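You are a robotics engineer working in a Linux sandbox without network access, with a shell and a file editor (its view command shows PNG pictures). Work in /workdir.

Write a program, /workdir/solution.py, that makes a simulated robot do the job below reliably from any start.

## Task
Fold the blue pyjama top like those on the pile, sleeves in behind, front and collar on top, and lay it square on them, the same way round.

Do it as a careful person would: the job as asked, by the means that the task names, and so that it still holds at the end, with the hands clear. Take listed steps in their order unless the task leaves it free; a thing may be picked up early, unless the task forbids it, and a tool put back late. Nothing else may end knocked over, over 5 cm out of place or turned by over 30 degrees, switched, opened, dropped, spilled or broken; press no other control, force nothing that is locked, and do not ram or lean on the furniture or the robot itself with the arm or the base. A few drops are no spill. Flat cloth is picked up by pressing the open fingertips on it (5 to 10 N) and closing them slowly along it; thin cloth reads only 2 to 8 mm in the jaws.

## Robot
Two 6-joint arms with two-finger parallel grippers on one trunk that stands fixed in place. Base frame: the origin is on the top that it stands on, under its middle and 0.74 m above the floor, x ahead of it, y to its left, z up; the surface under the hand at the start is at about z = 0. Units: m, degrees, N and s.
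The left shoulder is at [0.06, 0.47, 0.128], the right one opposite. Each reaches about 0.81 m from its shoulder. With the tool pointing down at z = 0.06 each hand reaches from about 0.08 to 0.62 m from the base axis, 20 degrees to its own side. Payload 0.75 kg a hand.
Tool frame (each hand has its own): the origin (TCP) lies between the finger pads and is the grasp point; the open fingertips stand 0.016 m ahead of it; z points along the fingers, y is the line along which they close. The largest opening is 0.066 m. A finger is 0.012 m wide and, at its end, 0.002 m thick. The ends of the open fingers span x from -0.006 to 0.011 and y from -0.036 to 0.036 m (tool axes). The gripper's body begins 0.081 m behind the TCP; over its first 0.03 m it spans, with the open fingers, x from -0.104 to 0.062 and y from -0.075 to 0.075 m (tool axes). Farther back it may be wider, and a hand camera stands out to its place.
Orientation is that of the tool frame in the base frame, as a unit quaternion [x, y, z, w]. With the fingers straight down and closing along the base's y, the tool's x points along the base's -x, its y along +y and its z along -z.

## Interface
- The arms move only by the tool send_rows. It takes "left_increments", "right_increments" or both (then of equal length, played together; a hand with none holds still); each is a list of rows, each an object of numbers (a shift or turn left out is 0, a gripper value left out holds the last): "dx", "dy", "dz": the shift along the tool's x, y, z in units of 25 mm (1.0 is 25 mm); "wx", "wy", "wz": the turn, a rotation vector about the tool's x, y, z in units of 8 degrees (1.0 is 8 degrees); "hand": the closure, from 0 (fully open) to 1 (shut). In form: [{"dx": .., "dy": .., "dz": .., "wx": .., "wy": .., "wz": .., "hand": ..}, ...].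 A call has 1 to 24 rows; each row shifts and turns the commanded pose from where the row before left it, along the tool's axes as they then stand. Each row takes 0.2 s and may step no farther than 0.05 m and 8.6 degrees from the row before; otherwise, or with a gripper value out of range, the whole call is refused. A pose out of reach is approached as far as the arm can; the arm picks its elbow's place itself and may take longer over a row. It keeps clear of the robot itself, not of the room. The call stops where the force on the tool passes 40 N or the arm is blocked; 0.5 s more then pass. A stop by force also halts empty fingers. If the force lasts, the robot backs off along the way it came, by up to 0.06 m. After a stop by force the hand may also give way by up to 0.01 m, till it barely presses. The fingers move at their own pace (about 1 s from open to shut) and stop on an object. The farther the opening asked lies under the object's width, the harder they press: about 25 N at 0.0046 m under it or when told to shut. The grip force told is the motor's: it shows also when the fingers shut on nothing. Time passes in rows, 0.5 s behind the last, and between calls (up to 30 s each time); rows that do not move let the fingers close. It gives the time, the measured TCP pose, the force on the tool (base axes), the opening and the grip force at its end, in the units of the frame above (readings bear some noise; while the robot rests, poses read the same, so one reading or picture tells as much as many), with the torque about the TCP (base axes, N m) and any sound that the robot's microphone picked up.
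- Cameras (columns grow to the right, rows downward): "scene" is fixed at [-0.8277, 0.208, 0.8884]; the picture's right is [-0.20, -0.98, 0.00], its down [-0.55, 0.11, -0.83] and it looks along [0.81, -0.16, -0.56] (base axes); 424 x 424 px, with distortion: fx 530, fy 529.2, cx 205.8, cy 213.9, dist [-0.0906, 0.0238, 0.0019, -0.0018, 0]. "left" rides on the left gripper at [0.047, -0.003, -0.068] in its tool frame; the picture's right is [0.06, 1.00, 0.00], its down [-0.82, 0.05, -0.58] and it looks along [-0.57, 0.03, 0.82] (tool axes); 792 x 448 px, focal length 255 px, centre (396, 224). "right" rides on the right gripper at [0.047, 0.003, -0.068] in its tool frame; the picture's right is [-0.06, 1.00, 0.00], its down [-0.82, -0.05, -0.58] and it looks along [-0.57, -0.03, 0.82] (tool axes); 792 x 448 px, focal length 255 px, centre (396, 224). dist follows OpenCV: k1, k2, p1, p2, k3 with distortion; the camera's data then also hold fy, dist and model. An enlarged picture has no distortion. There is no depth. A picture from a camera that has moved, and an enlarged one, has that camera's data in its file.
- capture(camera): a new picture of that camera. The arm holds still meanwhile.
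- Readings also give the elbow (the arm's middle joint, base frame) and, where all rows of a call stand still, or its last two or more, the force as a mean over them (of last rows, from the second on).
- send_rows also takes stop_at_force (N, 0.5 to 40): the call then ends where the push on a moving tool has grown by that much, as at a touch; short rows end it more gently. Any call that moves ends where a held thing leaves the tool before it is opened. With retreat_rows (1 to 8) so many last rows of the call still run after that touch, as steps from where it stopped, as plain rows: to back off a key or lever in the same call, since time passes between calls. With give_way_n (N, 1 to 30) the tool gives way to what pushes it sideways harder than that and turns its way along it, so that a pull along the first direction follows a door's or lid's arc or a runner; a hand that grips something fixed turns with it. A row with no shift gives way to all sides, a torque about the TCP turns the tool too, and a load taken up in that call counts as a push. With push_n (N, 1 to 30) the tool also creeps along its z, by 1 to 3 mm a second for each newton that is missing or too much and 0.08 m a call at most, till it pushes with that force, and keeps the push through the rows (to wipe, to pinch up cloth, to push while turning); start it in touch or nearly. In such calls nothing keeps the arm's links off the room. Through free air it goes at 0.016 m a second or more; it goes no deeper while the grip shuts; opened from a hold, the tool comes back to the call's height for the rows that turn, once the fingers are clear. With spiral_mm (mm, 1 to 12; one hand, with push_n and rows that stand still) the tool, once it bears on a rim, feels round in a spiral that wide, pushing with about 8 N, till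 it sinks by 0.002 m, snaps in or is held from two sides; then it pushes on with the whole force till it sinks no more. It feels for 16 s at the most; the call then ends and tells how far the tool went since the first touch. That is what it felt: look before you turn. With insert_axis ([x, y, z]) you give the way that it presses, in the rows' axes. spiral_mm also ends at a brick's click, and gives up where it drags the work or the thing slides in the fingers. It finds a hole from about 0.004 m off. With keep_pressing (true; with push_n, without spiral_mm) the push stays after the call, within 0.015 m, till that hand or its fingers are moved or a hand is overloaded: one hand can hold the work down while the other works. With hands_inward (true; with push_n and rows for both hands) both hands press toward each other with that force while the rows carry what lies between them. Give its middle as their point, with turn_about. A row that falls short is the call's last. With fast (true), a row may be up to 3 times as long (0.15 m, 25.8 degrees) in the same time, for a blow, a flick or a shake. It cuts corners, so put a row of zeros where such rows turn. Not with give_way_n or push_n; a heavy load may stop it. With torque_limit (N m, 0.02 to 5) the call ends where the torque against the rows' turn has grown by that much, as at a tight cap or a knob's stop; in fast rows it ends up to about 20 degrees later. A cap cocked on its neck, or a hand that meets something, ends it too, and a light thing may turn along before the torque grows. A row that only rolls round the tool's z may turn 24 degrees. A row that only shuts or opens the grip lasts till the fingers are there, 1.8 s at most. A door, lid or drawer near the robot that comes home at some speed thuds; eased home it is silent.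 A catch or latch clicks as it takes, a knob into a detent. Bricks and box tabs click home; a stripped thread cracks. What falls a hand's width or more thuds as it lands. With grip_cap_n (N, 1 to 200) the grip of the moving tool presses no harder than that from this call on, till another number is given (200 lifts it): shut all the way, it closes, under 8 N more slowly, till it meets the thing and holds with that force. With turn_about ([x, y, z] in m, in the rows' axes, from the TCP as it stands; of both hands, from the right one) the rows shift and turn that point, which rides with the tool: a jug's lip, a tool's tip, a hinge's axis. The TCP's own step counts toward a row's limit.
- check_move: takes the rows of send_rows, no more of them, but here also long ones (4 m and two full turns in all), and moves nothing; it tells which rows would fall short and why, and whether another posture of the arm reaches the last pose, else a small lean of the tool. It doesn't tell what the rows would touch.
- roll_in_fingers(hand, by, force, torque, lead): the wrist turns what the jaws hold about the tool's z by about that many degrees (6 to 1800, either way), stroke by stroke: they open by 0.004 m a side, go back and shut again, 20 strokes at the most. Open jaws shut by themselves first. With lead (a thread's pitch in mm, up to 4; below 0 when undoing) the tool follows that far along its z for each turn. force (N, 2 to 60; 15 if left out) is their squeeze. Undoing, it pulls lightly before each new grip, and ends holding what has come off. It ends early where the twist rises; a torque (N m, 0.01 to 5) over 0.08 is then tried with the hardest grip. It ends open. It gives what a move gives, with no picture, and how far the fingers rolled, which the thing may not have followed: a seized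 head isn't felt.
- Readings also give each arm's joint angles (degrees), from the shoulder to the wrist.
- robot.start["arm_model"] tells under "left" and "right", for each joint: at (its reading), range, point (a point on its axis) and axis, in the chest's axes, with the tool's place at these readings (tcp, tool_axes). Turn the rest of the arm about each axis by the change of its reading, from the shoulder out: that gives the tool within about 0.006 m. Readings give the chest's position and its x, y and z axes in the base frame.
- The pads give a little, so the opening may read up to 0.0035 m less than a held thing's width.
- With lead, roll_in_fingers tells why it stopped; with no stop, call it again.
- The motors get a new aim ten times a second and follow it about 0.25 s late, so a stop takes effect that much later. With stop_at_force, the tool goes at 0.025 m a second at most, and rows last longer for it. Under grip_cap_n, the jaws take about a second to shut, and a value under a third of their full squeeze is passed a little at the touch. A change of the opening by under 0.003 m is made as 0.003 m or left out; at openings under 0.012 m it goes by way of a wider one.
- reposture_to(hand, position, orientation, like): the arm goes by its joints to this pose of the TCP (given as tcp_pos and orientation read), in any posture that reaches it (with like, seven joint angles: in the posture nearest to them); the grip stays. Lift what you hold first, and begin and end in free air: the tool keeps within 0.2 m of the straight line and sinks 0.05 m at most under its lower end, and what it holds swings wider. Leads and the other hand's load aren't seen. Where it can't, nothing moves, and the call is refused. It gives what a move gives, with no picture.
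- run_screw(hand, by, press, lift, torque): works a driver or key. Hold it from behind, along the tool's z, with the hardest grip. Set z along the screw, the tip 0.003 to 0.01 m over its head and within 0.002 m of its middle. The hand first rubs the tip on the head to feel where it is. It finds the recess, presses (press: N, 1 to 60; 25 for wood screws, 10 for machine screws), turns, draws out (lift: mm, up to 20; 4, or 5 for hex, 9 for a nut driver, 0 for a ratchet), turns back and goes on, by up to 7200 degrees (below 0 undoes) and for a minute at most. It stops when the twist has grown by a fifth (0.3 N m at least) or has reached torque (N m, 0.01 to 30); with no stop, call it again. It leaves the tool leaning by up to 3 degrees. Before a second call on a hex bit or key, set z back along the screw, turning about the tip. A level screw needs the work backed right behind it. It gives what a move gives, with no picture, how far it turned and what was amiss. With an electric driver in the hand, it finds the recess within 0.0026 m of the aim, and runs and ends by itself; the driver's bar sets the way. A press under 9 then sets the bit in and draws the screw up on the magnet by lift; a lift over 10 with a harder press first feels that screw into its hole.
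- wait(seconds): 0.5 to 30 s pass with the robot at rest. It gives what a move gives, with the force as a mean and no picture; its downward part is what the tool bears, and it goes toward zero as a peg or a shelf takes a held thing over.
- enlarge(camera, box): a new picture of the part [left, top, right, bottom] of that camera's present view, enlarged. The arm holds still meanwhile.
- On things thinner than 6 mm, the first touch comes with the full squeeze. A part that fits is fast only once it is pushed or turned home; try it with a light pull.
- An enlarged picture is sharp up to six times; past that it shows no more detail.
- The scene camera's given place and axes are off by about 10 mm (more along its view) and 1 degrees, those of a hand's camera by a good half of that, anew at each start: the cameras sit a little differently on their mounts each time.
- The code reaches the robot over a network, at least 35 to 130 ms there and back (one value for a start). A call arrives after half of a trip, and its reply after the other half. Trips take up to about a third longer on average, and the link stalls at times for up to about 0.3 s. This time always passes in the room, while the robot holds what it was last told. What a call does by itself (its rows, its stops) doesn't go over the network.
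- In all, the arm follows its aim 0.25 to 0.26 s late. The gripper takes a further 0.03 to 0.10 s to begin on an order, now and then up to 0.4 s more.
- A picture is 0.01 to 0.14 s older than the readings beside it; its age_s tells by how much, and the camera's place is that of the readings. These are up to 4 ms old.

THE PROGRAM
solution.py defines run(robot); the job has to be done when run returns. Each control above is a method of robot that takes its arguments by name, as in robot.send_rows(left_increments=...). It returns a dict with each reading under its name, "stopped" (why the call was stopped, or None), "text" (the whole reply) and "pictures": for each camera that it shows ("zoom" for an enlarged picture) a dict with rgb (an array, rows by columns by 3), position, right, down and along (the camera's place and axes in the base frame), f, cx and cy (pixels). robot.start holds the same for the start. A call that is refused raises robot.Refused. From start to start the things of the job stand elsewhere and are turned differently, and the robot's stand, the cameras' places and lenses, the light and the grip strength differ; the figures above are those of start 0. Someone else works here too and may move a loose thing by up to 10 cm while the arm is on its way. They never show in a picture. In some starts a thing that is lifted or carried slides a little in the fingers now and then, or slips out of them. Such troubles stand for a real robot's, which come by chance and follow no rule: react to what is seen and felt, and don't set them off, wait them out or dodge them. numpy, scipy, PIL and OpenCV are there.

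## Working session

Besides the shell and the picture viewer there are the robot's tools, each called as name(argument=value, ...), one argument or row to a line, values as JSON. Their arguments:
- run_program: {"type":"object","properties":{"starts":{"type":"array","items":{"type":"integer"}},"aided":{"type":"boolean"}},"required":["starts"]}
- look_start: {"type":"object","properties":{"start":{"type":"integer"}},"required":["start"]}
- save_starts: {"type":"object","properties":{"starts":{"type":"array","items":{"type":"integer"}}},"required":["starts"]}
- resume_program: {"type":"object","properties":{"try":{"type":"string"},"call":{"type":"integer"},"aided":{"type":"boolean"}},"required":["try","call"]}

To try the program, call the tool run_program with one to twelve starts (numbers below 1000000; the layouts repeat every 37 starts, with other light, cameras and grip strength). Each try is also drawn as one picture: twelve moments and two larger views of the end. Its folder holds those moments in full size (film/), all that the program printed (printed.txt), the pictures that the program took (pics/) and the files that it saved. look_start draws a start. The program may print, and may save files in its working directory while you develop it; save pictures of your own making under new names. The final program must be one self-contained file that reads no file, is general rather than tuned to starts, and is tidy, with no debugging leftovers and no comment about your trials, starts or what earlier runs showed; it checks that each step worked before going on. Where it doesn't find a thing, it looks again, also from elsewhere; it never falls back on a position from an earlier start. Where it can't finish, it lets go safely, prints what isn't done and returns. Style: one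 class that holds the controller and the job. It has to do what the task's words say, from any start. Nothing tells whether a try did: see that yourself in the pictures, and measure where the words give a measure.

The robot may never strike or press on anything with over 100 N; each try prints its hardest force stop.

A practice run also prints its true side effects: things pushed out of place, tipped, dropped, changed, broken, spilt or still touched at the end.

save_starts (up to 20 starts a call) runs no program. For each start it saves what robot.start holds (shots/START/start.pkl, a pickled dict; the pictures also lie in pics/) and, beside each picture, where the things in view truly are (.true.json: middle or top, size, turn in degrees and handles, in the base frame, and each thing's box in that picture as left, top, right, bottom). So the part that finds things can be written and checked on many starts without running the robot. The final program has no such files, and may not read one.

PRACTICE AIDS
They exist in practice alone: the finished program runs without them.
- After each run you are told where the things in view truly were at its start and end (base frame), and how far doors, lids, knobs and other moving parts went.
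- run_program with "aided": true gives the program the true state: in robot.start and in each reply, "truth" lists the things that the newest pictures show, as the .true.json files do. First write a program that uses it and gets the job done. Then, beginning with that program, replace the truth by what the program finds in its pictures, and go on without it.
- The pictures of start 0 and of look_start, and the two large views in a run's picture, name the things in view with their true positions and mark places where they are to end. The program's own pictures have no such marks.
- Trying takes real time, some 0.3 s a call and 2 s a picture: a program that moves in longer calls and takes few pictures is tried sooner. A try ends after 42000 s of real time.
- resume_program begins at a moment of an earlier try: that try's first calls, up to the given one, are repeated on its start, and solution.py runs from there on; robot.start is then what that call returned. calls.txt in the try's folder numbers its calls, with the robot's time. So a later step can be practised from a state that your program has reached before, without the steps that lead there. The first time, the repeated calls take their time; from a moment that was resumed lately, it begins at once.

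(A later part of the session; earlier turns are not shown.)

```bash
cd /workdir && cat src/b_ctrl.py
```

```text
class Folder:
    """The arms' controller and the folding job."""

    def __init__(self, robot):
        self.robot = robot
        self.state = robot.start
        self.errors = {hand: np.zeros(12) for hand in SIDES}
        self.command = {hand: self.read_pose(hand) for hand in SIDES}
        self.lead = {hand: np.zeros(6) for hand in SIDES}  # how far the joints' commands run ahead of their aims
        self.seat = {}
        for hand in SIDES:
            p, axes = self.command[hand]
            picture = robot.start["pictures"][hand]
            self.seat[hand] = (axes.T @ (picture["position"] - p), axes.T @ self.camera_axes(picture))
        self.white = {hand: None for hand in SIDES}
        self.brightest = {hand: np.zeros((448, 792), np.float32) for hand in SIDES}
        self.pile = None  # x, y and yaw of the pile as last seen
        self.pile_home = None  # where the pile belongs
        self.sights = []  # for each place at which the pile has stood, the sights of its print
        self.side = 1  # the sign of y on the pile's side of the table
        self.edge = WORK_DEPTH  # x of the table's far edge
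        self.cloth = np.zeros(MAP_SHAPE, bool)  # the cells that the blue top covered at the last look
        self.mosaic = None  # the table from above at that look
        self.push_table = None  # see push_styles

    # ------------------------------------------------------------------- poses

    def read_pose(self, hand):
        return (np.array(self.state[hand + "_tcp_pos"], float),
                Rotation.from_quat(self.state[hand + "_orientation"]).as_matrix())

    def true_joints(self, hand, pose):
        q = inverse(hand, *pose)
        if np.isnan(q).any():
            q = np.array(self.state[hand + "_joint angles"])[[0, 1, 3, 4, 5, 6]]
        return q + self.errors[hand][:6]

    def pose(self, hand):
        """Where the hand truly is."""
        return forward(hand, self.true_joints(hand, self.read_pose(hand)))

    def aim(self, hand):
        """Where the hand is meant to be, in true terms."""
        return forward(hand, self.true_joints(hand, self.command[hand]) - self.lead[hand])

    def gap(self, hand):
        return self.state[hand + "_finger_gap"]

    @staticmethod
    def cheapest(hand, p, axes, cost):
        """Of many poses, the one of least cost that the arm reaches."""
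        p, axes = np.broadcast_to(p, axes.shape[:-1]).reshape(-1, 3), axes.reshape(-1, 3, 3)
        cost = np.where(reaches(hand, p, axes), np.ravel(cost), np.inf)
        if not np.isfinite(cost).any():
            raise RuntimeError(f"the {hand} hand cannot reach {p[0].round(2)}")
        return p[cost.argmin()], axes[cost.argmin()]

    def nearest(self, hand, p, axes):
        """The pose, leant over as little as the arm demands."""
        tilt, swing = np.meshgrid(np.arange(0, 112, 2.0), np.arange(-180, 180, 30.0))
        toward = rot(2, heading(p - SHOULDER[hand]) + swing)
        turned = toward @ rot(1, -tilt) @ np.swapaxes(toward, -1, -2) @ axes
        return self.cheapest(hand, p, turned, tilt * (1 + 0.3 * np.abs(np.sin(np.radians(swing)))))

    def facing(self, hand, p, lean=0.0):
        """A pose in the arm's own plane that leans outward by about lean."""
        return self.nearest(hand, np.asarray(p, float), tool(heading(p - SHOULDER[hand]), lean))

    def home(self, hand):
        return self.facing(hand, [0.30, 0.36 * SIGN[hand], 0.32])

    def aside(self, hand):
        return self.facing(hand, [0.33, 0.52 * SIGN[hand], 0.36], 20)

    def lifted(self, hands, height):
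        return {hand: self.nearest(hand, self.aim(hand)[0] + height * UP, self.aim(hand)[1]) for hand in hands}

    @staticmethod
    def fingertip_offers(hand, place, along, lean, play, roll=0):
        """Poses and costs for fingertips at a place that lean along a heading and close across it, give or take play."""
        yaw, tilt, flip = (a.ravel() for a in np.meshgrid(np.arange(-play, play + 1, 10.0), np.arange(-40, 56, 5.0), [0, 180]))
        p, axes = touching(place[:2], tool(along + yaw, tilt, roll + flip), place[2])
        cost = np.abs(tilt - lean) + 0.5 * np.abs(yaw) + 0.15 * np.abs(inverse(hand, p, axes)[..., 5])
        return p, axes, np.where(reaches(hand, p + 0.07 * UP, axes), 20 * cost, np.inf)

    @staticmethod
    def pair(offers):
        """Of each hand's offers (positions, axes, costs), the cheapest two that are in reach and clear of each other."""
        poses, costs = {}, {}
        for hand, (p, axes, cost) in offers.items():
            lowest = (arm_balls(hand, p, axes)[0][..., 2] - BALL_RADII).min(-1)
            cost = cost + 8 * (45 - inverse(hand, p, axes)[:, 2]).clip(0) ** 2
            order = np.argsort(cost)
            order = order[(reaches(hand, p, axes) & (lowest > np.minimum(p[:, 2] - 0.03, 0.12)))[order]]
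            order = np.r_[order[:30], order[30:430:8]]
            poses[hand], costs[hand] = (p[order], axes[order]), cost[order]
        room = separation([part[:, None] for part in poses["left"]], poses["right"])
        total = np.where(room > 0.022, costs["left"][:, None] + costs["right"], np.inf)
        if not np.isfinite(total).any():
            raise RuntimeError("the hands cannot reach there together")
        chosen = np.unravel_index(total.argmin(), total.shape)
        return {hand: (poses[hand][0][index], poses[hand][1][index]) for hand, index in zip(SIDES, chosen)}

    def carrying(self, holds, before):
        """Poses that hold cloth at points, like those before. Each hand is to lean along a heading by a given angle.

        Leaning otherwise twists the cloth in its plane, so a hand short of reach rather cants to the side.
        """
        lean, cant, yaw = (a.ravel() for a in np.meshgrid(np.arange(-40, 106, 5.0), np.arange(-100, 101, 5.0), [-14, 0, 14]))
        offers = {}
        for hand, (point, along, wanted, weight) in holds.items():
            axes = rot(2, along + yaw) @ rot(0, cant) @ tool(0, lean)
            turn = np.degrees(Rotation.from_matrix(before[hand][1].T @ axes).magnitude())
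            cost = weight * (lean - wanted) ** 2 + 0.5 * cant ** 2 + 4 * yaw ** 2 + 0.4 * turn ** 2
            offers[hand] = (point - 0.008 * axes[..., 2], axes, cost)
        return self.pair(offers)

    # ------------------------------------------------------------------ motion

    def play(self, paths, grip=None, **options):
        """Send each hand through its true poses, one a row. Tells whether it got there."""
        rows = {hand: np.array([inverse(hand, *pose) for pose in path]) for hand, path in paths.items()}
        if any(np.isnan(q).any() for q in rows.values()):
            raise RuntimeError("a hand's way leaves its reach")
        count = len(next(iter(rows.values())))
        closure = [None] * count if grip is None else np.broadcast_to(grip, count)
        for first in range(0, count, 24):
            increments = {hand + "_increments": [self.row(hand, q, shut) for q, shut in
                                                 zip(rows[hand][first:first + 24], closure[first:])] for hand in rows}
            self.state = self.robot.send_rows(**increments, **options)
            if not self.follow(paths):
                return False
        return True

    def row(self, hand, q, closure):
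        """The row that takes an arm to true joint angles, leading each joint by as much as it trails."""
        change = (2 * (q - inverse(hand, *self.aim(hand)))).clip(-FRICTION / 2, FRICTION / 2)
        self.lead[hand] = (self.lead[hand] + change).clip(-FRICTION, FRICTION)
        pose = forward(hand, q - self.errors[hand][:6] + self.lead[hand])
        p, axes = self.command[hand]
        shift = axes.T @ (pose[0] - p) / 0.025
        turn = Rotation.from_matrix(axes.T @ pose[1]).as_rotvec(degrees=True) / 8
        self.command[hand] = pose
        row = dict(zip(("dx", "dy", "dz", "wx", "wy", "wz"), map(float, (*shift, *turn))))
        return row if closure is None else dict(row, hand=float(closure))

    def follow(self, hands):
        """Take over the measured pose as the command where the robot has done so."""
        astray = any(np.linalg.norm(self.read_pose(hand)[0] - self.command[hand][0]) > 0.045 for hand in hands)
        if self.state["stopped"] or astray or "measured one" in self.state["text"]:
            for hand in hands:
                self.command[hand], self.lead[hand] = self.read_pose(hand), np.zeros(6)
            return False
        return True

    @staticmethod
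    def swinging(hand, start, end):
        """A curve (from 0..1 to poses) on which the joints turn evenly."""
        qa, qb = inverse(hand, *start), inverse(hand, *end)
        return lambda t: forward(hand, qa + t[:, None] * (qb - qa))

    def straight(self, hand, start, end):
        """A curve on which the TCP keeps to a line, unless that leaves the arm's reach."""
        spin = Rotation.from_matrix(start[1].T @ end[1]).as_rotvec()

        def curve(t):
            axes = start[1] @ Rotation.from_rotvec(t[:, None] * spin).as_matrix()
            if np.linalg.norm(spin) > np.radians(75):
                axes = self.swinging(hand, start, end)(t)[1]
            return start[0] + t[:, None] * (end[0] - start[0]), axes
        return self.swinging(hand, start, end) if np.isnan(inverse(hand, *curve(np.linspace(0, 1, 49)))).any() else curve

    def route(self, goals, shape, step=0.04, turn=7.2):
        """Rows through successive goals ({hand: pose}), none longer than step and turn."""
        now = {hand: self.aim(hand) for hand in SIDES if any(hand in goal for goal in goals)}
        paths = {hand: [] for hand in now}
        fine = np.linspace(0, 1, 25)
        for goal in goals:
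            curves = {hand: shape(hand, now[hand], goal.get(hand, now[hand])) for hand in now}
            effort = np.full(len(fine) - 1, 1e-9)
            for p, axes in (curve(fine) for curve in curves.values()):
                angle = np.degrees(Rotation.from_matrix(np.swapaxes(axes[:-1], 1, 2) @ axes[1:]).magnitude())
                effort = np.max([effort, np.linalg.norm(np.diff(p, axis=0), axis=1) / step, angle / turn], axis=0)
            total = np.r_[0, np.cumsum(effort)]
            times = np.interp(np.linspace(0, total[-1], int(np.ceil(total[-1])) + 1)[1:], total, fine)
            for hand in now:
                paths[hand] += zip(*curves[hand](times))
                now[hand] = paths[hand][-1]
        return paths

    def move(self, *goals, step=0.04, grip=None):
        return self.play(self.route(goals, self.straight, step), grip)

    def stacked(self, paths):
        """Each hand's positions and axes along its way, from where it is now."""
        return {hand: [np.array(part) for part in zip(self.aim(hand), *paths.get(hand, []))] for hand in SIDES}

    def is_free(self, paths):
        """Whether ways keep off the robot, off each other and above the things on the table."""
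        poses = self.stacked(paths)
        rooms = [separation(poses["left"], poses["right"]) - 0.03]
        for hand in paths:
            centres = arm_balls(hand, *poses[hand])[0]
            rooms += [clearance(hand, *poses[hand]) - 0.012, (centres[..., 2] - BALL_RADII).min(-1) - 0.125,
                      WORK_DEPTH - (centres[..., 0] + BALL_RADII).max(-1)]
        return all(room.min() > min(0, room[0], room[-1]) - 0.008 for room in rooms) and rooms[0][-1] > -0.02

    def travel(self, goal, grip=None):
        """Go through free air: at once, one hand after the other, or by way of home; fast if the arms keep apart."""
        for _ in range(3):
            singles = [{hand: pose} for hand, pose in goal.items()]
            homes = {hand: self.home(hand) for hand in SIDES}
            plans = list(itertools.product(([goal], singles, singles[::-1], [homes, goal]), (self.swinging, self.straight)))
            plan = next((plan for plan in plans if self.is_free(self.route(*plan))), plans[-2])
            fast = bool(separation(*self.stacked(self.route(*plan)).values()).min() > 0.06)
            paths = self.route(*plan, 0.08, 17.0) if fast else self.route(*plan)
            if self.play({hand: path + path[-1:] for hand, path in paths.items()}, grip, fast=fast):
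                return
        raise RuntimeError("the arms are blocked")

    def hold_still(self, hands, closure, **options):
        return self.play({hand: [self.aim(hand)] * len(closure) for hand in hands}, closure, **options)

    def press(self, hands, closure, force):
        """Push the fingertips down while the jaws take the given closures."""
        before = {hand: self.command[hand] for hand in hands}
        if self.hold_still(hands, closure, push_n=force):
            for hand, (p, axes) in before.items():
                self.command[hand] = (p + axes[:, 2] * ((self.read_pose(hand)[0] - p) @ axes[:, 2] + 0.008), axes)

    def feel_along(self, hand, way, axes):
        """Lead the fingertips through points one by one, making up for the distance by which the hand trails."""
        lead = np.zeros(3)
        for point in way:
            goal = touching(point[:2], axes, point[2])[0]
            self.move({hand: self.nearest(hand, goal + lead, axes)}, step=0.02)
            lead = (lead + 0.7 * (goal - self.pose(hand)[0])).clip(-0.014, 0.014)

    def holding(self):
        return all(self.gap(hand) > HELD for hand in SIDES)

    def carry(self, goals, step):
        """Move what both hands hold through poses; after a stop, on to the last one. Tells whether they still hold it."""
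        if not self.move(*goals, step=step) and self.holding():
            self.move(goals[-1], step=step)
        return self.holding()

    def pinch(self, poses, openings, nudges, force=6.0, least=HELD):
        """Press on the poses and gather cloth. Tells whether both hands hold enough.

        A hand that does not tries again from the next opening, with its spot moved by its nudge.
        """
        hands = list(poses)
        self.travel({hand: self.nearest(hand, p + 0.1 * UP, axes) for hand, (p, axes) in poses.items()},
                    closure_for(openings[0]))
        for attempt, opening in enumerate(openings):
            start = closure_for(opening)
            if attempt:
                self.hold_still(hands, [start])
            spots = {hand: poses[hand][0] + at(attempt * nudges[hand], 0.0) for hand in hands}
            self.move({hand: self.nearest(hand, spots[hand] + 0.022 * UP, poses[hand][1]) for hand in hands}, step=0.03)
            lag = {hand: (spots[hand] - self.pose(hand)[0]).clip(-0.008, 0.008) for hand in hands}
            self.move({hand: self.nearest(hand, spots[hand] + at(lag[hand], 0.002), poses[hand][1]) for hand in hands})
            self.press(hands, np.r_[np.full(4, start), np.linspace(start, 1, 2 + int(opening / 0.018))[1:]], force)
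            if any(self.gap(hand) > 0.012 for hand in hands):
                self.hold_still(hands, [1.0, 1.0])
            hands = [hand for hand in hands if self.gap(hand) < least]
            if not hands:
                break
        return not hands

    def release(self, opening, rise=0.09):
        self.hold_still(SIDES, np.full(2, closure_for(opening)))
        self.move(self.lifted(SIDES, rise))

    # ----------------------------------------------------------------- cameras

    @staticmethod
    def camera_axes(picture):
        return Rotation.from_matrix(np.c_[picture["right"], picture["down"], picture["along"]]).as_matrix()

    def camera(self, hand, q, errors):
        """True place and axes of a hand's camera for joint readings q."""
        p, axes = forward(hand, q + errors[:6])
        place, turn = self.seat[hand]
        return p + axes @ (place + errors[6:9] / 1000), axes @ turn @ Rotation.from_rotvec(errors[9:], True).as_matrix()

    def look(self, hand, box=None):
        """A picture of a hand's camera, whole or a box enlarged, with the camera's true pose."""
        if box is None:
            picture = self.robot.capture(camera=hand)["pictures"][hand]
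        else:
            picture = self.robot.enlarge(camera=hand, box=box)["pictures"]["zoom"]
        axes = self.camera_axes(picture) @ self.seat[hand][1].T
        q = self.true_joints(hand, (picture["position"] - axes @ self.seat[hand][0], axes)) - self.errors[hand][:6]
        view = dict(hand=hand, q=q, rgb=picture["rgb"], f=picture["f"],
                    centre=np.array([picture["cx"], picture["cy"]]) - 0.5)
        view["origin"], view["axes"] = self.camera(hand, q, self.errors[hand])
        view["white"] = self.table_colour(view)
        return view

    def settle_at(self, poses):
        """Come to rest in free air, where the readings also show how the command has drifted."""
        self.travel(poses, 0.0)
        self.state = self.robot.wait(seconds=0.5)
        for hand in poses:
            told, read = inverse(hand, *self.command[hand]), inverse(hand, *self.read_pose(hand))
            self.command[hand] = forward(hand, told + 0.25 * np.nan_to_num(read + self.lead[hand] - told))

    def table_colour(self, view):
        """The bare table's colour in a picture; its last known colour if too little of it shows."""
        rows, cols = np.mgrid[2:view["rgb"].shape[0]:4, 2:view["rgb"].shape[1]:4]
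        spots = on_plane(view, np.stack([cols, rows], -1))
        rgb = view["rgb"][rows, cols].astype(np.float32) + 1
        known = self.white[view["hand"]]
        tint = rgb / (1.0 if known is None else known / known.max())
        grey = tint.max(-1) < (1.35 if known is None else 1.15) * tint.min(-1)
        grey &= (np.abs(spots[..., 0] - 0.18) < 0.18) & (np.abs(spots[..., 1]) < 0.6)
        grey &= rgb.mean(-1) > 0.5 * np.percentile(rgb.mean(-1), 90)
        if grey.sum() > 500:
            self.white[view["hand"]] = np.median(rgb[grey], axis=0)
        elif known is None:
            return np.percentile(rgb, 85, axis=(0, 1)).astype(np.float32)
        return self.white[view["hand"]]

    @staticmethod
    def box_around(pixels, margin):
        """The smallest box of the picture's shape that holds the pixels."""
        low, high = np.min(pixels, 0) - margin, np.max(pixels, 0) + margin
        size = np.array([792, 448]) * np.clip(((high - low) / [792, 448]).max(), 0.2, 1.0)
        corner = np.clip((low + high - size) / 2, 0, [792, 448] - size)
        return [int(round(v)) for v in (*corner, *(corner + size))]

    def poses_that_show(self, hand, place, radius):
        """Joint angles, drawn at random, at which the camera sees a disc on the table clear of the fingers."""
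        random = np.random.default_rng(0)
        p = random.uniform([0.12, -0.16, 0.16], [0.44, 0.62, 0.44], (30000, 3)) * [1, SIGN[hand], 1]
        axes = tool(heading(p - SHOULDER[hand]) + random.uniform(-60, 60, len(p)), random.uniform(-35, 45, len(p)),
                    random.uniform(-120, 120, len(p)))
        rim = place + at(radius * direction(np.arange(0, 360, 90)), 0.0)
        eye = p + axes @ self.seat[hand][0]
        seen = (rim - eye[:, None]) @ axes @ self.seat[hand][1]
        u, v = np.moveaxis(seen[..., :2] / np.maximum(seen[..., 2:], 1e-3), -1, 0)
        shows = ((np.abs(u) < 1.2) & (v > -0.82) & ((v < -0.25) | (np.abs(u) < 0.4 + 0.3 * v)) & (v < 0.6)).all(-1)
        shows &= (eye - place)[:, 2] > 0.5 * np.linalg.norm(eye - place, axis=1)
        p, axes = p[shows], axes[shows]
        q = inverse(hand, p, axes)
        easy = (q[:, 4] > 20) & (np.abs(q[:, 3]) < 60) & (np.abs(q[:, 5]) < 130) & ((p - HAND * axes[..., 2])[:, 0] > 0.15)
        return q[easy & reaches(hand, p, axes, 0.04)]

    # ------------------------------------------------------------- calibration

    def sight_pile(self, hand):
        """Picture the pile. Gives its rough place and, if they show, its stars' pixels."""
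        view = self.look(hand)
        self.brightest[hand] = np.maximum(self.brightest[hand], sum(colours(view)) / 3)
        pink = largest_blob(closed(pink_mask(colours(view)), 2))
        if pink.sum() < 250:
            return None, None
        pixels = np.argwhere(pink)[:, ::-1]
        place = on_plane(view, pixels, 0.045).mean(0)
        view = self.look(hand, self.box_around(pixels, 8))
        match = match_stars(view, largest_blob(pink_mask(colours(view))), 0.048)
        if match is None:
            return place, None
        return place, dict(view, rgb=None, stars=match[0], pixels=match[1])

    def find_pile(self):
        """Search the table with both cameras for the pile."""
        for x, y, yaw in ((0.30, 0.34, -10), (0.20, 0.25, -20), (0.40, 0.45, 0), (0.32, 0.15, -60)):
            self.travel({hand: (np.array([x, y * SIGN[hand], 0.33]), tool(yaw * SIGN[hand], -2)) for hand in SIDES}, 0)
            places = [self.sight_pile(hand)[0] for hand in SIDES]
            places = [place for place in places if place is not None]
            if places:
                return max(places, key=lambda place: abs(place[1]))
        raise RuntimeError("no pile is in sight")

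    @staticmethod
    def star_points(pile):
        return STARS @ rot(2, pile[2]).T + [pile[0], pile[1], 0.0]

    def star_rays(self, hand, q, errors, points):
        origin, axes = self.camera(hand, q, errors)
        v = (points - origin) @ axes
        return v[:, :2] / v[:, 2:]

    def telling_poses(self, hand, place, count, batch):
        """Poses, out of a batch of those that show the pile, that together tell most about the arm's errors."""
        points = self.star_points([place[0], place[1], 0.0])
        offers = []
        for q in self.poses_that_show(hand, place, 0.1)[batch::3][:100]:
            base = self.star_rays(hand, q, np.zeros(12), points)
            slope = [self.star_rays(hand, q, 0.01 * e * ERROR_SPREAD, points) - base for e in np.eye(12)]
            slope += [self.star_rays(hand, q, np.zeros(12), points + 0.001 * e) - base for e in np.eye(3)[:2]]
            slope = np.array(slope).reshape(14, -1) / 0.01 / 0.003
            offers.append((q, slope @ slope.T))
        chosen, knowledge = [], np.eye(14)
        while offers and len(chosen) < count:
            q, gain = offers.pop(int(np.argmax([np.linalg.slogdet(knowledge + gain)[1] for _, gain in offers])))
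            chosen.append(q)
            knowledge = knowledge + gain
        ordered = [inverse(hand, *self.aim(hand))]
        while chosen:
            ordered.append(chosen.pop(int(np.argmin([np.abs(q - ordered[-1]).max() for q in chosen]))))
        return [forward(hand, q) for q in ordered[1:]]

    def fit_errors(self):
        """Fit both arms' errors and the pile's poses to all sights. Gives the latest sights' misses in degrees."""
        tips = {hand: finger_tips(self.brightest[hand]) for hand in SIDES}
        x = np.zeros(24)
        for first, *_ in self.sights:
            yaw, shift = fit_rigid(STARS[first["stars"], :2], on_plane(first, first["pixels"], 0.048)[:, :2])
            x = np.r_[x, shift, yaw]

        def misses(x):
            errors = dict(zip(SIDES, x[:24].reshape(2, 12)))
            return [self.star_rays(s["hand"], s["q"], errors[s["hand"]], self.star_points(pile)[s["stars"]])
                    - (s["pixels"] - s["centre"]) / s["f"]
                    for pile, sights in zip(x[24:].reshape(-1, 3), self.sights) for s in sights]

        def residuals(x):
            parts = [miss.ravel() / 0.003 for miss in misses(x)] + [x[:24] / np.tile(ERROR_SPREAD, 2)]
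            for hand, errors in zip(SIDES, x[:24].reshape(2, 12)):
                if tips[hand] is not None:
                    place, turn = self.seat[hand]
                    v = (FINGER_TIPS - place - errors[6:9] / 1000) @ turn
                    v = v @ Rotation.from_rotvec(errors[9:], True).as_matrix()
                    seen = (tips[hand] - [395.5, 223.5]) / 255.3
                    parts.append((v[:, :2] / v[:, 2:] - seen).ravel() / 0.006)
            return np.concatenate(parts)

        for loss in ("linear", "soft_l1"):
            x = least_squares(residuals, x, loss=loss, f_scale=2.0, x_scale="jac", max_nfev=30).x
        self.errors = dict(zip(SIDES, x[:24].reshape(2, 12)))
        self.pile_home, self.pile = x[24:27], x[-3:]
        return np.array([np.degrees(np.abs(miss).mean()) for miss in misses(x)[-len(self.sights[-1]):]])

    def gather_sights(self, place, sights):
        """Look at the print on the pile from many poses of each arm."""
        for hand in sorted(SIDES, key=lambda hand: -SIGN[hand] * place[1]):
            self.travel({OTHER[hand]: self.aside(OTHER[hand]), hand: self.home(hand)})
            for batch, count in enumerate((7, 3, 3)):
                for pose in self.telling_poses(hand, place, count, batch):
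                    self.settle_at({hand: pose})
                    sights += filter(None, self.sight_pile(hand)[1:])
                if sights:
                    self.fit_errors()
                    place = at(self.pile, 0.045)
                if sum(sight["hand"] == hand for sight in sights) >= 6:
                    break

    def calibrate(self):
        """Learn where hands, cameras and the pile truly are, from the pile where it now stands."""
        before = self.errors
        for attempt in range(3):
            place = at(self.pile, 0.045) if self.sights and not attempt else self.find_pile()
            sights = []
            self.sights.append(sights)
            self.gather_sights(place, sights)
            if sights:
                good = [sight for sight, miss in zip(sights, self.fit_errors()) if miss < 0.3]
                if len(good) >= len(sights) - 2 and all(sum(s["hand"] == hand for s in good) >= 3 for hand in SIDES):
                    sights[:] = good
                    self.fit_errors()
                    return
            self.sights.pop()
            self.errors = before
        raise RuntimeError("the cameras cannot be calibrated on the pile")

    # ------------------------------------------------------ the table from above

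    def from_above(self, view, z):
        """A picture laid onto the map of the table: its colours, and where it shows anything."""
        pixels, depth = project(view, at(MAP, z))
        pixels = pixels.astype(np.float32)
        rgb = cv2.remap(view["rgb"].astype(np.float32) / view["white"], pixels, None, cv2.INTER_LINEAR)
        free = (~grown(self.brightest[view["hand"]] < 0.55, 4)).astype(np.uint8)
        shown = cv2.remap(free, pixels, None, cv2.INTER_NEAREST) > 0
        return rgb, shown & (depth > 0.05) & (pixels > 1).all(-1) & (pixels < [790, 446]).all(-1)

    def overlook(self, hand, spot):
        """A pose whose camera sees a band along x through the spot, clear of the fingers."""
        tilt, height, back = np.meshgrid(np.arange(-4, 56, 4), np.arange(0.32, 0.53, 0.03), [0.0, 0.04, 0.08, 0.12])
        axes = tool(-90 * SIGN[hand], tilt)
        ray = axes @ rot(1, -8) @ UP
        p = at(spot + back[..., None] * unit([0.28, 0.25 * SIGN[hand]] - spot), 0.0)
        p = p + ray * (height / ray[..., 2])[..., None] - axes @ self.seat[hand][0]
        return self.cheapest(hand, p, axes, np.abs(tilt) - 120 * height + 500 * back)

    def survey(self, centre):
        """Map the table from above around a spot, each cell from its steepest view, and find the blue top on it."""
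        steepest, mosaic = np.zeros(MAP_SHAPE), np.zeros(MAP_SHAPE + (3,), np.float32)
        bare = np.zeros(MAP_SHAPE, bool)
        for inner in SIDES:
            offsets = {hand: SIGN[hand] * (0.08 if hand == inner else 0.31) for hand in SIDES}
            self.settle_at({hand: self.overlook(hand, centre + np.array([0.0, offsets[hand]])) for hand in SIDES})
            for hand in SIDES:
                view = self.look(hand)
                rgb, shown = self.from_above(view, 0.004)
                steep = shown * view["origin"][2] / np.linalg.norm(MAP - view["origin"][:2], axis=2).clip(0.05)
                steep[grown(opened((rgb.max(2) < 0.3) & ~blue_mask(rgb), 4), 3)] *= 0.01
                mosaic[steep > steepest] = rgb[steep > steepest]
                steepest = np.maximum(steepest, steep)
                bare |= (steep > 1.2) & (rgb.min(2) > 0.4) & ~grown(solid(blue_mask(rgb) | ~shown), 2)
        self.cloth = largest_blob(opened(solid(blue_mask(mosaic)) & ~bare, 2))
        self.mosaic = mosaic

    def overhead(self, hand, place, height):
        """A pose whose camera looks down on a place from straight above, or nearly, between the open fingers."""
        yaw, tilt, far = np.meshgrid(np.arange(0, 360, 15.0), np.arange(0, 40, 3.0), height + np.array([0, -0.03, -0.06]))
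        toward = rot(2, heading(place - SHOULDER[hand]))
        axes = toward @ rot(1, -tilt) @ toward.T @ tool(yaw, 16)
        p = place - far[..., None] * (axes @ rot(1, -16) @ UP) - axes @ self.seat[hand][0]
        q = inverse(hand, p, axes)
        return self.cheapest(hand, p, axes, tilt - 150 * far + 0.04 * (np.abs(q[..., 3]) + np.abs(q[..., 5])))
```

```bash
cd /workdir && cat src/c2_spread.py
```

```text
    def stand(self):
        """Where the pile stands while the top is folded: in both hands' reach, its collar toward the middle."""
        return np.array([min(0.265 - 0.008 * self.side, self.edge - 0.12), 0.205 * self.side, 90.0 + 90.0 * self.side])

    def stage_pile(self):
        """Slide the pile to its stand, unless it is there or the top is in the way. Tells whether it moved."""
        room, heaped = self.pile_room()(self.stand()), self.cloth.sum() * CELL ** 2 < 0.05
        if pose_miss(self.pile, self.stand()) < 0.03 or room < (0.03 if heaped else -0.025):
            return False
        self.slide_pile(self.stand() + [0, self.side * np.clip(0.012 - room, 0, 0.012), 0])
        if len(self.sights) < 2:
            self.calibrate()
        return True

    # ------------------------------------------------------- spreading the top

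    def find_top(self):
        """Look for the blue top all over the table, then at it from right above."""
        for y in (-0.1, 0.1, -0.25):
            if self.cloth.sum() * CELL ** 2 < 0.008:
                self.survey(np.array([0.3, y * self.side]))
        if self.cloth.sum() * CELL ** 2 < 0.008:
            raise RuntimeError("the blue top is not in sight")
        self.survey(MAP[self.cloth].mean(0).clip([0.2, -0.2], [0.3, 0.2]))

    def take_cuffs(self):
        """Pinch the cloth at its two farthest ends, keeping off the edges of the pile and of the table."""
        from_pile = np.abs((MAP - self.pile[:2]) @ rot(2, self.pile[2])[:2, :2]).max(-1) - HALF
        free = self.cloth & (np.abs(from_pile + 0.002) > 0.017) & (MAP[..., 0] < self.edge - 0.015)
        for foot, radius in ((SHOULDER["left"][:2], 0.18), (SHOULDER["right"][:2], 0.18), (0.0, 0.1)):
            free &= np.linalg.norm(MAP - foot, axis=2) > radius
        if free.sum() * CELL ** 2 < 0.004:
            raise RuntimeError("the blue top cannot be picked up where it lies")
        spots = dict(zip(SIDES, farthest_spots(free)))
        inward = {hand: unit(spots[OTHER[hand]] - spots[hand]) for hand in SIDES}
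        poses = self.pair({hand: self.fingertip_offers(hand, at(spot, PILE_TOP * (on_map(from_pile, spot) < 0)),
                                                       heading(inward[hand]), 20, 40) for hand, spot in spots.items()})
        return self.pinch(poses, (0.066, 0.066), {hand: 0.018 * inward[hand] for hand in SIDES}, 3.5)

    def clothesline(self, x, y, z, half, lean=15):
        return {hand: self.facing(hand, [x, y + SIGN[hand] * half, z], lean) for hand in SIDES}

    def pull(self):
        """How hard the cloth and the joints' friction draw the hands together."""
        self.state = self.robot.wait(seconds=0.5)
        return -sum(SIGN[hand] * self.state[hand + "_force"][1] for hand in SIDES)

    def stretch(self, y):
        """Lift the cloth and draw it out between the hands till it is just taut. Gives half their distance."""
        self.move(self.lifted(SIDES, 0.06), self.clothesline(0.3, y, 0.25, 0.15, 30), step=0.042)
        for half in np.r_[0.21, 0.25, np.arange(0.27, 0.425, 0.014)]:
            self.move(self.clothesline(0.32, y, min(0.42, half + 0.17), half, 40), step=0.042)
            if self.pull() > TAUT_PULL or not self.holding():
                break
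        return half - EASE

    def spread(self, toward, y):
        """Hang the top by its cuffs and lay it down doubled over about y, its collar toward +x or -x."""
        hem = min(0.16, self.edge - 0.27) if toward < 0 else min(0.48, self.edge - 0.02)
        if self.take_cuffs():
            half = self.stretch(y)
            way = [self.clothesline(max(hem - toward * on, 0.125), y, z, half) for on, z in SPREAD_WAY]
            outer, inner = self.side * y - half + 0.027, min(self.side * y + half, 0.085)
            way.append(self.clothesline(hem - toward * 0.22, self.side * (inner + outer) / 2, 0.09, (inner - outer) / 2))
            if self.holding() and self.carry(way[:1], 0.04):
                self.carry(way[1:], 0.035)
        self.let_go()

    def see_top(self, toward):
        self.survey(np.array([0.3, -0.115 * self.side]))
        return measure_top(self.cloth, self.mosaic, np.array([toward, 0.0]))

    def align(self, top):
        """Draw the yoke over the body by both sides of its collar, till that lies at the hem."""
        along, shift = top["axes"][:, 0], top["length"] - top["star"] - COLLAR
        yaw, tilt, roll = (a.ravel() for a in np.meshgrid([-10, 0, 10], np.arange(-40, 41, 5.0), [0, 180]))
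        offers, nudges = {}, {}
        for out in (top["axes"][:, 1], -top["axes"][:, 1]):
            hand = SIDES[int(out[1] < 0)]
            spot = top["origin"] + (top["star"] + NECK_PINCH[0]) * along + NECK_PINCH[1] * out
            p, axes = touching(spot, tool(heading(-out) + yaw, tilt, roll))
            offers[hand] = (p, axes, tilt ** 2 + yaw ** 2 + 0.05 * inverse(hand, p, axes)[:, 5] ** 2)
            nudges[hand] = 0.004 * out - 0.006 * along
        if self.pinch(self.pair(offers), NECK_OPENINGS, nudges, NECK_FORCE):
            poses = {hand: self.aim(hand) for hand in SIDES}
            self.move(*[{hand: self.nearest(hand, at(p[:2] + on * along + [0, 0.003 * SIGN[hand]], z), axes)
                         for hand, (p, axes) in poses.items()}
                        for on, z in ((0, 0.07), (shift - 0.01, 0.066), (shift + 0.008, 0.024))], step=0.025)
        self.release(0.03)

    def even_up(self, toward, leeway):
        """Align the top as it lies after spreading. Gives its measures, or None if it is askew or rucked."""
        top = self.see_top(toward)
        if not top or top["star"] > 0.078 or -self.side * top["origin"][1] < 0.125 - 4 * leeway:
            return None
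        for _ in range(4):
            if not top or top["length"] + top["star"] < SMOOTH_LENGTH - leeway:
                return None
            if top["length"] - top["star"] - COLLAR < 0.018:
                return top
            self.align(top)
            top = self.see_top(toward)
        return None

    def lay_out(self):
        """Spread the top and even it up, starting over if need be. Gives its measures."""
        toward, blanks = -self.side, 0
        for attempt in range(9):
            self.find_top()
            self.spread(toward, -self.side * (0.16 if attempt else 0.115))
            top = self.even_up(toward, 0.002 * attempt)
            if attempt:
                self.locate_pile(SIDES[self.side < 0])
            if self.stage_pile() and top:
                top = self.see_top(toward)
            if top and pose_miss(self.pile, self.stand()) < 0.045:
                return top
            blank = big_star(self.cloth, self.mosaic) is None and self.cloth.sum() * CELL ** 2 > 0.07
            blanks = blank * (blanks + 1)
            if blanks == 2:
                toward, blanks = -toward, 0
        raise RuntimeError("the blue top does not come to lie flat")

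    def let_go(self):
        """Open the hands and lift them clear; what they hold up in the air is first lowered beside the pile."""
        if any(self.gap(hand) < 0.02 and self.aim(hand)[0][2] > 0.15 for hand in SIDES):
            half = max(abs(self.aim("left")[0][1] - self.aim("right")[0][1]) / 2, 0.1)
            self.move(self.clothesline(0.27, -0.12 * self.side, self.aim("left")[0][2].clip(0.3, 0.45), min(half, 0.2)),
                      self.clothesline(0.27, -0.14 * self.side, 0.12, min(half, 0.2)))
        self.release(0.066)
```

```bash
cd /workdir && cat src/c3_fold.py
```

```text
    # --------------------------------------------------- folding onto the pile

    def spot_pile(self):
        """See exactly where the pile stands, by its print."""
        for hand in sorted(SIDES, key=lambda hand: -SIGN[hand] * self.side):
            self.settle_at(self.viewpoint(hand, 0.12))
            sight = self.sight_pile(hand)[1]
            if sight:
                seen = [on_plane(sight, pixel, STARS[star, 2])[:2] for pixel, star in zip(sight["pixels"], sight["stars"])]
                yaw, shift = fit_rigid(STARS[sight["stars"], :2], np.array(seen))
                self.pile = np.r_[shift, yaw]
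                return
        self.locate_pile(hand)

    def fold_onto_pile(self, top):
        """Pinch the top along one side fold, hang it over the pile and lay it down in pleats. Tells if it held."""
        toward, sign = top["axes"][:, 0], np.sign(top["axes"][1, 1] * self.side)
        inner, outer = SIDES[self.side > 0], SIDES[self.side < 0]
        ends = {inner: min(top["star"] + SIDE_PINCH[0], top["length"] - 0.02), outer: FOLD_MARGIN}
        size = max(top["length"], top["star"] + 0.11)
        span, off_middle = ends[inner] - ends[outer], (ends[inner] + ends[outer] - size) / 2
        start, facing = heading(toward), {inner: 180, outer: 0}
        lying, goal = top["origin"] + size / 2 * toward, start + wrap(self.pile[2] + 90 - start)
        yaw, lean = (a.ravel() for a in np.meshgrid(np.arange(-30, 31, 5.0), np.arange(-45, 46, 2.5)))
        last = grips = self.pair({hand: (*touching(top["origin"] + top["axes"] @ [ends[hand], sign * SIDE_PINCH[1]],
                                                   tool(start + facing[hand] + yaw, lean)),
                                         0.3 * (lean - SIDE_LEAN) ** 2 + 4 * yaw ** 2) for hand in SIDES})
        leans = {hand: np.degrees(np.arcsin(grips[hand][1][:2, 2] @ direction(start + facing[hand]))) for hand in SIDES}
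        stages = [[(lying + moved * (self.pile[:2] - lying), start + turned * (goal - start), across, 0, z, 0, 0)
                   for moved, turned, across, z in RISE]]
        stages += [[(self.pile[:2] - DRIFT, goal, across, on, PILE_TOP + z, tilt, skew)
                    for across, on, z, tilt, skew in stage] for stage in [HANG] + PLEATS]
        for stage in stages:
            for index, (middle, angle, across, on, z, tilt, skew) in enumerate(stage):
                ahead, out = direction(angle), sign * direction(angle + 90)
                hanging = np.clip((z - PILE_TOP - 0.04) / 0.16, 0, 1)
                on, tilt = on + hanging * SWAY[self.side], tilt + hanging * TILT[self.side]
                centre = at(middle + (on + off_middle) * ahead + across * out, z)
                half = at(np.sqrt((span + TAUT * z) ** 2 - tilt ** 2 - skew ** 2) * ahead - skew * out, -tilt) / 2
                last = stage[index] = self.carrying({inner: (centre + half, angle + 180, leans[inner], 1.0),
                                                     outer: (centre - half, angle, leans[outer], 4.0)}, last)
        nudges = {hand: 0.004 * way * toward - 0.004 * sign * top["axes"][:, 1] for hand, way in ((inner, 0), (outer, 1))}
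        if not (self.pinch(grips, LINE_OPENINGS, nudges, least=ALL_LAYERS) and self.lay(*stages)):
            self.let_go()
            return False
        self.hold_still(SIDES, [0.6, 0.6])
        swept = {hand: (self.aim(hand)[0] + at(SWEEP * out, 0.0), self.aim(hand)[1]) for hand in SIDES}
        self.move(*[{hand: self.nearest(hand, p - back * axes[:, 2], axes) for hand, (p, axes) in swept.items()}
                    for back in (0.0, 0.04)], step=0.02)
        self.move(self.lifted(SIDES, 0.08))
        return True

    def lay(self, rise, hang, *pleats):
        """Carry the pinched top through its poses, letting it hang still before it is lowered. Tells if it held."""
        if not (self.carry(rise, 0.04) and self.carry(hang, 0.02)):
            return False
        self.state = self.robot.wait(seconds=1.0)
        return all(self.carry(pleat, 0.022) for pleat in pleats)

    def outline(self):
        """The cells that the blue top covers on the pile, in the pile's axes."""
        hand = SIDES[self.side < 0]
        self.settle_at({hand: self.overhead(hand, at(self.pile, 0.07), 0.42), OTHER[hand]: self.aside(OTHER[hand])})
        rgb, shown = self.from_above(self.look(hand), 0.062)
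        cells = MAP[largest_blob(opened(solid(blue_mask(rgb) & shown), 3))]
        return (cells - self.pile[:2]) @ rot(2, self.pile[2])[:2, :2]

    def tuck(self, side, place, reach, edge, level):
        """Scoop up what peeks out at a place on one side of the folded top, and push it in just above the pile."""
        axes, rim, clear = rot(2, self.pile[2] + 90 * side)[:2, :2], HALF + 0.018, max(reach, HALF) + 0.025
        profile = [(clear, 0.13), (clear, 0.038), (rim, 0.038), (rim, level + 0.003)]
        profile += [(out, level) for out in np.linspace(rim, edge - TUCK_DEPTH, 5)[1:]]
        way = [at(self.pile[:2] + axes @ [out, place], z) for out, z in profile + [(clear, level + 0.003)]]
        hand = SIDES[self.side < 0]
        p, leans, cost = self.fingertip_offers(hand, way[1], heading(-axes[:, 0]), TUCK_LEAN, 20, 90)
        if not np.isfinite(cost[reaches(hand, p, leans)]).any():
            return
        lean = self.cheapest(hand, p, leans, cost)[1]
        self.travel({hand: self.nearest(hand, *touching(way[0][:2], lean, way[0][2]))}, 1.0)
        self.feel_along(hand, way[1:], lean)
        self.move(self.lifted([hand], 0.08))

    def neaten(self):
        """Tuck in what peeks out of the folded top, unless that shoves it along. Tells whether it lies square."""
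        strokes, first = [STROKES[:count] for count in (1, 2, 1, 3)], None
        while True:
            cells = self.outline()
            if not len(cells):
                return False
            places, reach, edges = np.transpose([side_profile(cells, side) for side in range(4)])
            first = edges if first is None else first
            peeks = reach - np.maximum(edges, HALF - 0.008)
            worth = np.array([len(left) > 0 for left in strokes]) & (peeks < 0.09) & (np.roll(edges - first, 2) < 0.01)
            excess = (peeks - PEEKS) * worth
            if excess.max() <= 0:
                return (peeks < np.maximum(PEEKS, 0.015)).all() and (np.abs(edges - HALF) < 0.025).all()
            side = excess.argmax()
            beside, level = strokes[side].pop(0)
            self.tuck(side, places[side] + beside, reach[side], min(edges[side], HALF + 0.005), level)

    # ----------------------------------------------------------------- the job

    def fold(self):
        """Fold the top onto the pile. Tells whether it lies there neatly."""
        self.calibrate()
        self.side = 1 if self.pile[1] > 0 else -1
        self.survey(np.array([0.3, -0.08 * self.side]))
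        self.edge = far_edge(self.mosaic)
        self.locate_pile(SIDES[self.side < 0])
        self.stage_pile()
        for _ in range(3):
            top = self.lay_out()
            self.spot_pile()
            if self.fold_onto_pile(top):
                self.cloth[:] = False
                return self.neaten()
        raise RuntimeError("the blue top keeps slipping from the fingers")

    def put_pile_back(self):
        """Slide the pile back to where it stood. Tells whether it is there."""
        return self.pile_home is None or self.slide_pile(self.pile_home)

    def withdraw(self):
        """Let go of whatever the hands still hold, and take them out of the way."""
        if min(self.gap(hand) for hand in SIDES) < 0.05:
            self.let_go()
        self.travel({hand: self.aside(hand) for hand in SIDES})
        return True

    def work(self):
        """Do the job, and tell what is left undone."""
        for step, lack in ((self.fold, "The blue top does not lie neatly on the pile"),
                           (self.withdraw, "The hands are not clear"),
                           (self.put_pile_back, "The pile is not back in its place"),
                           (self.withdraw, "The hands are not clear")):
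            try:
                if not step():
                    print(f"{lack}.")
            except (RuntimeError, self.robot.Refused) as trouble:
                print(f"{lack}: {trouble}.")
```

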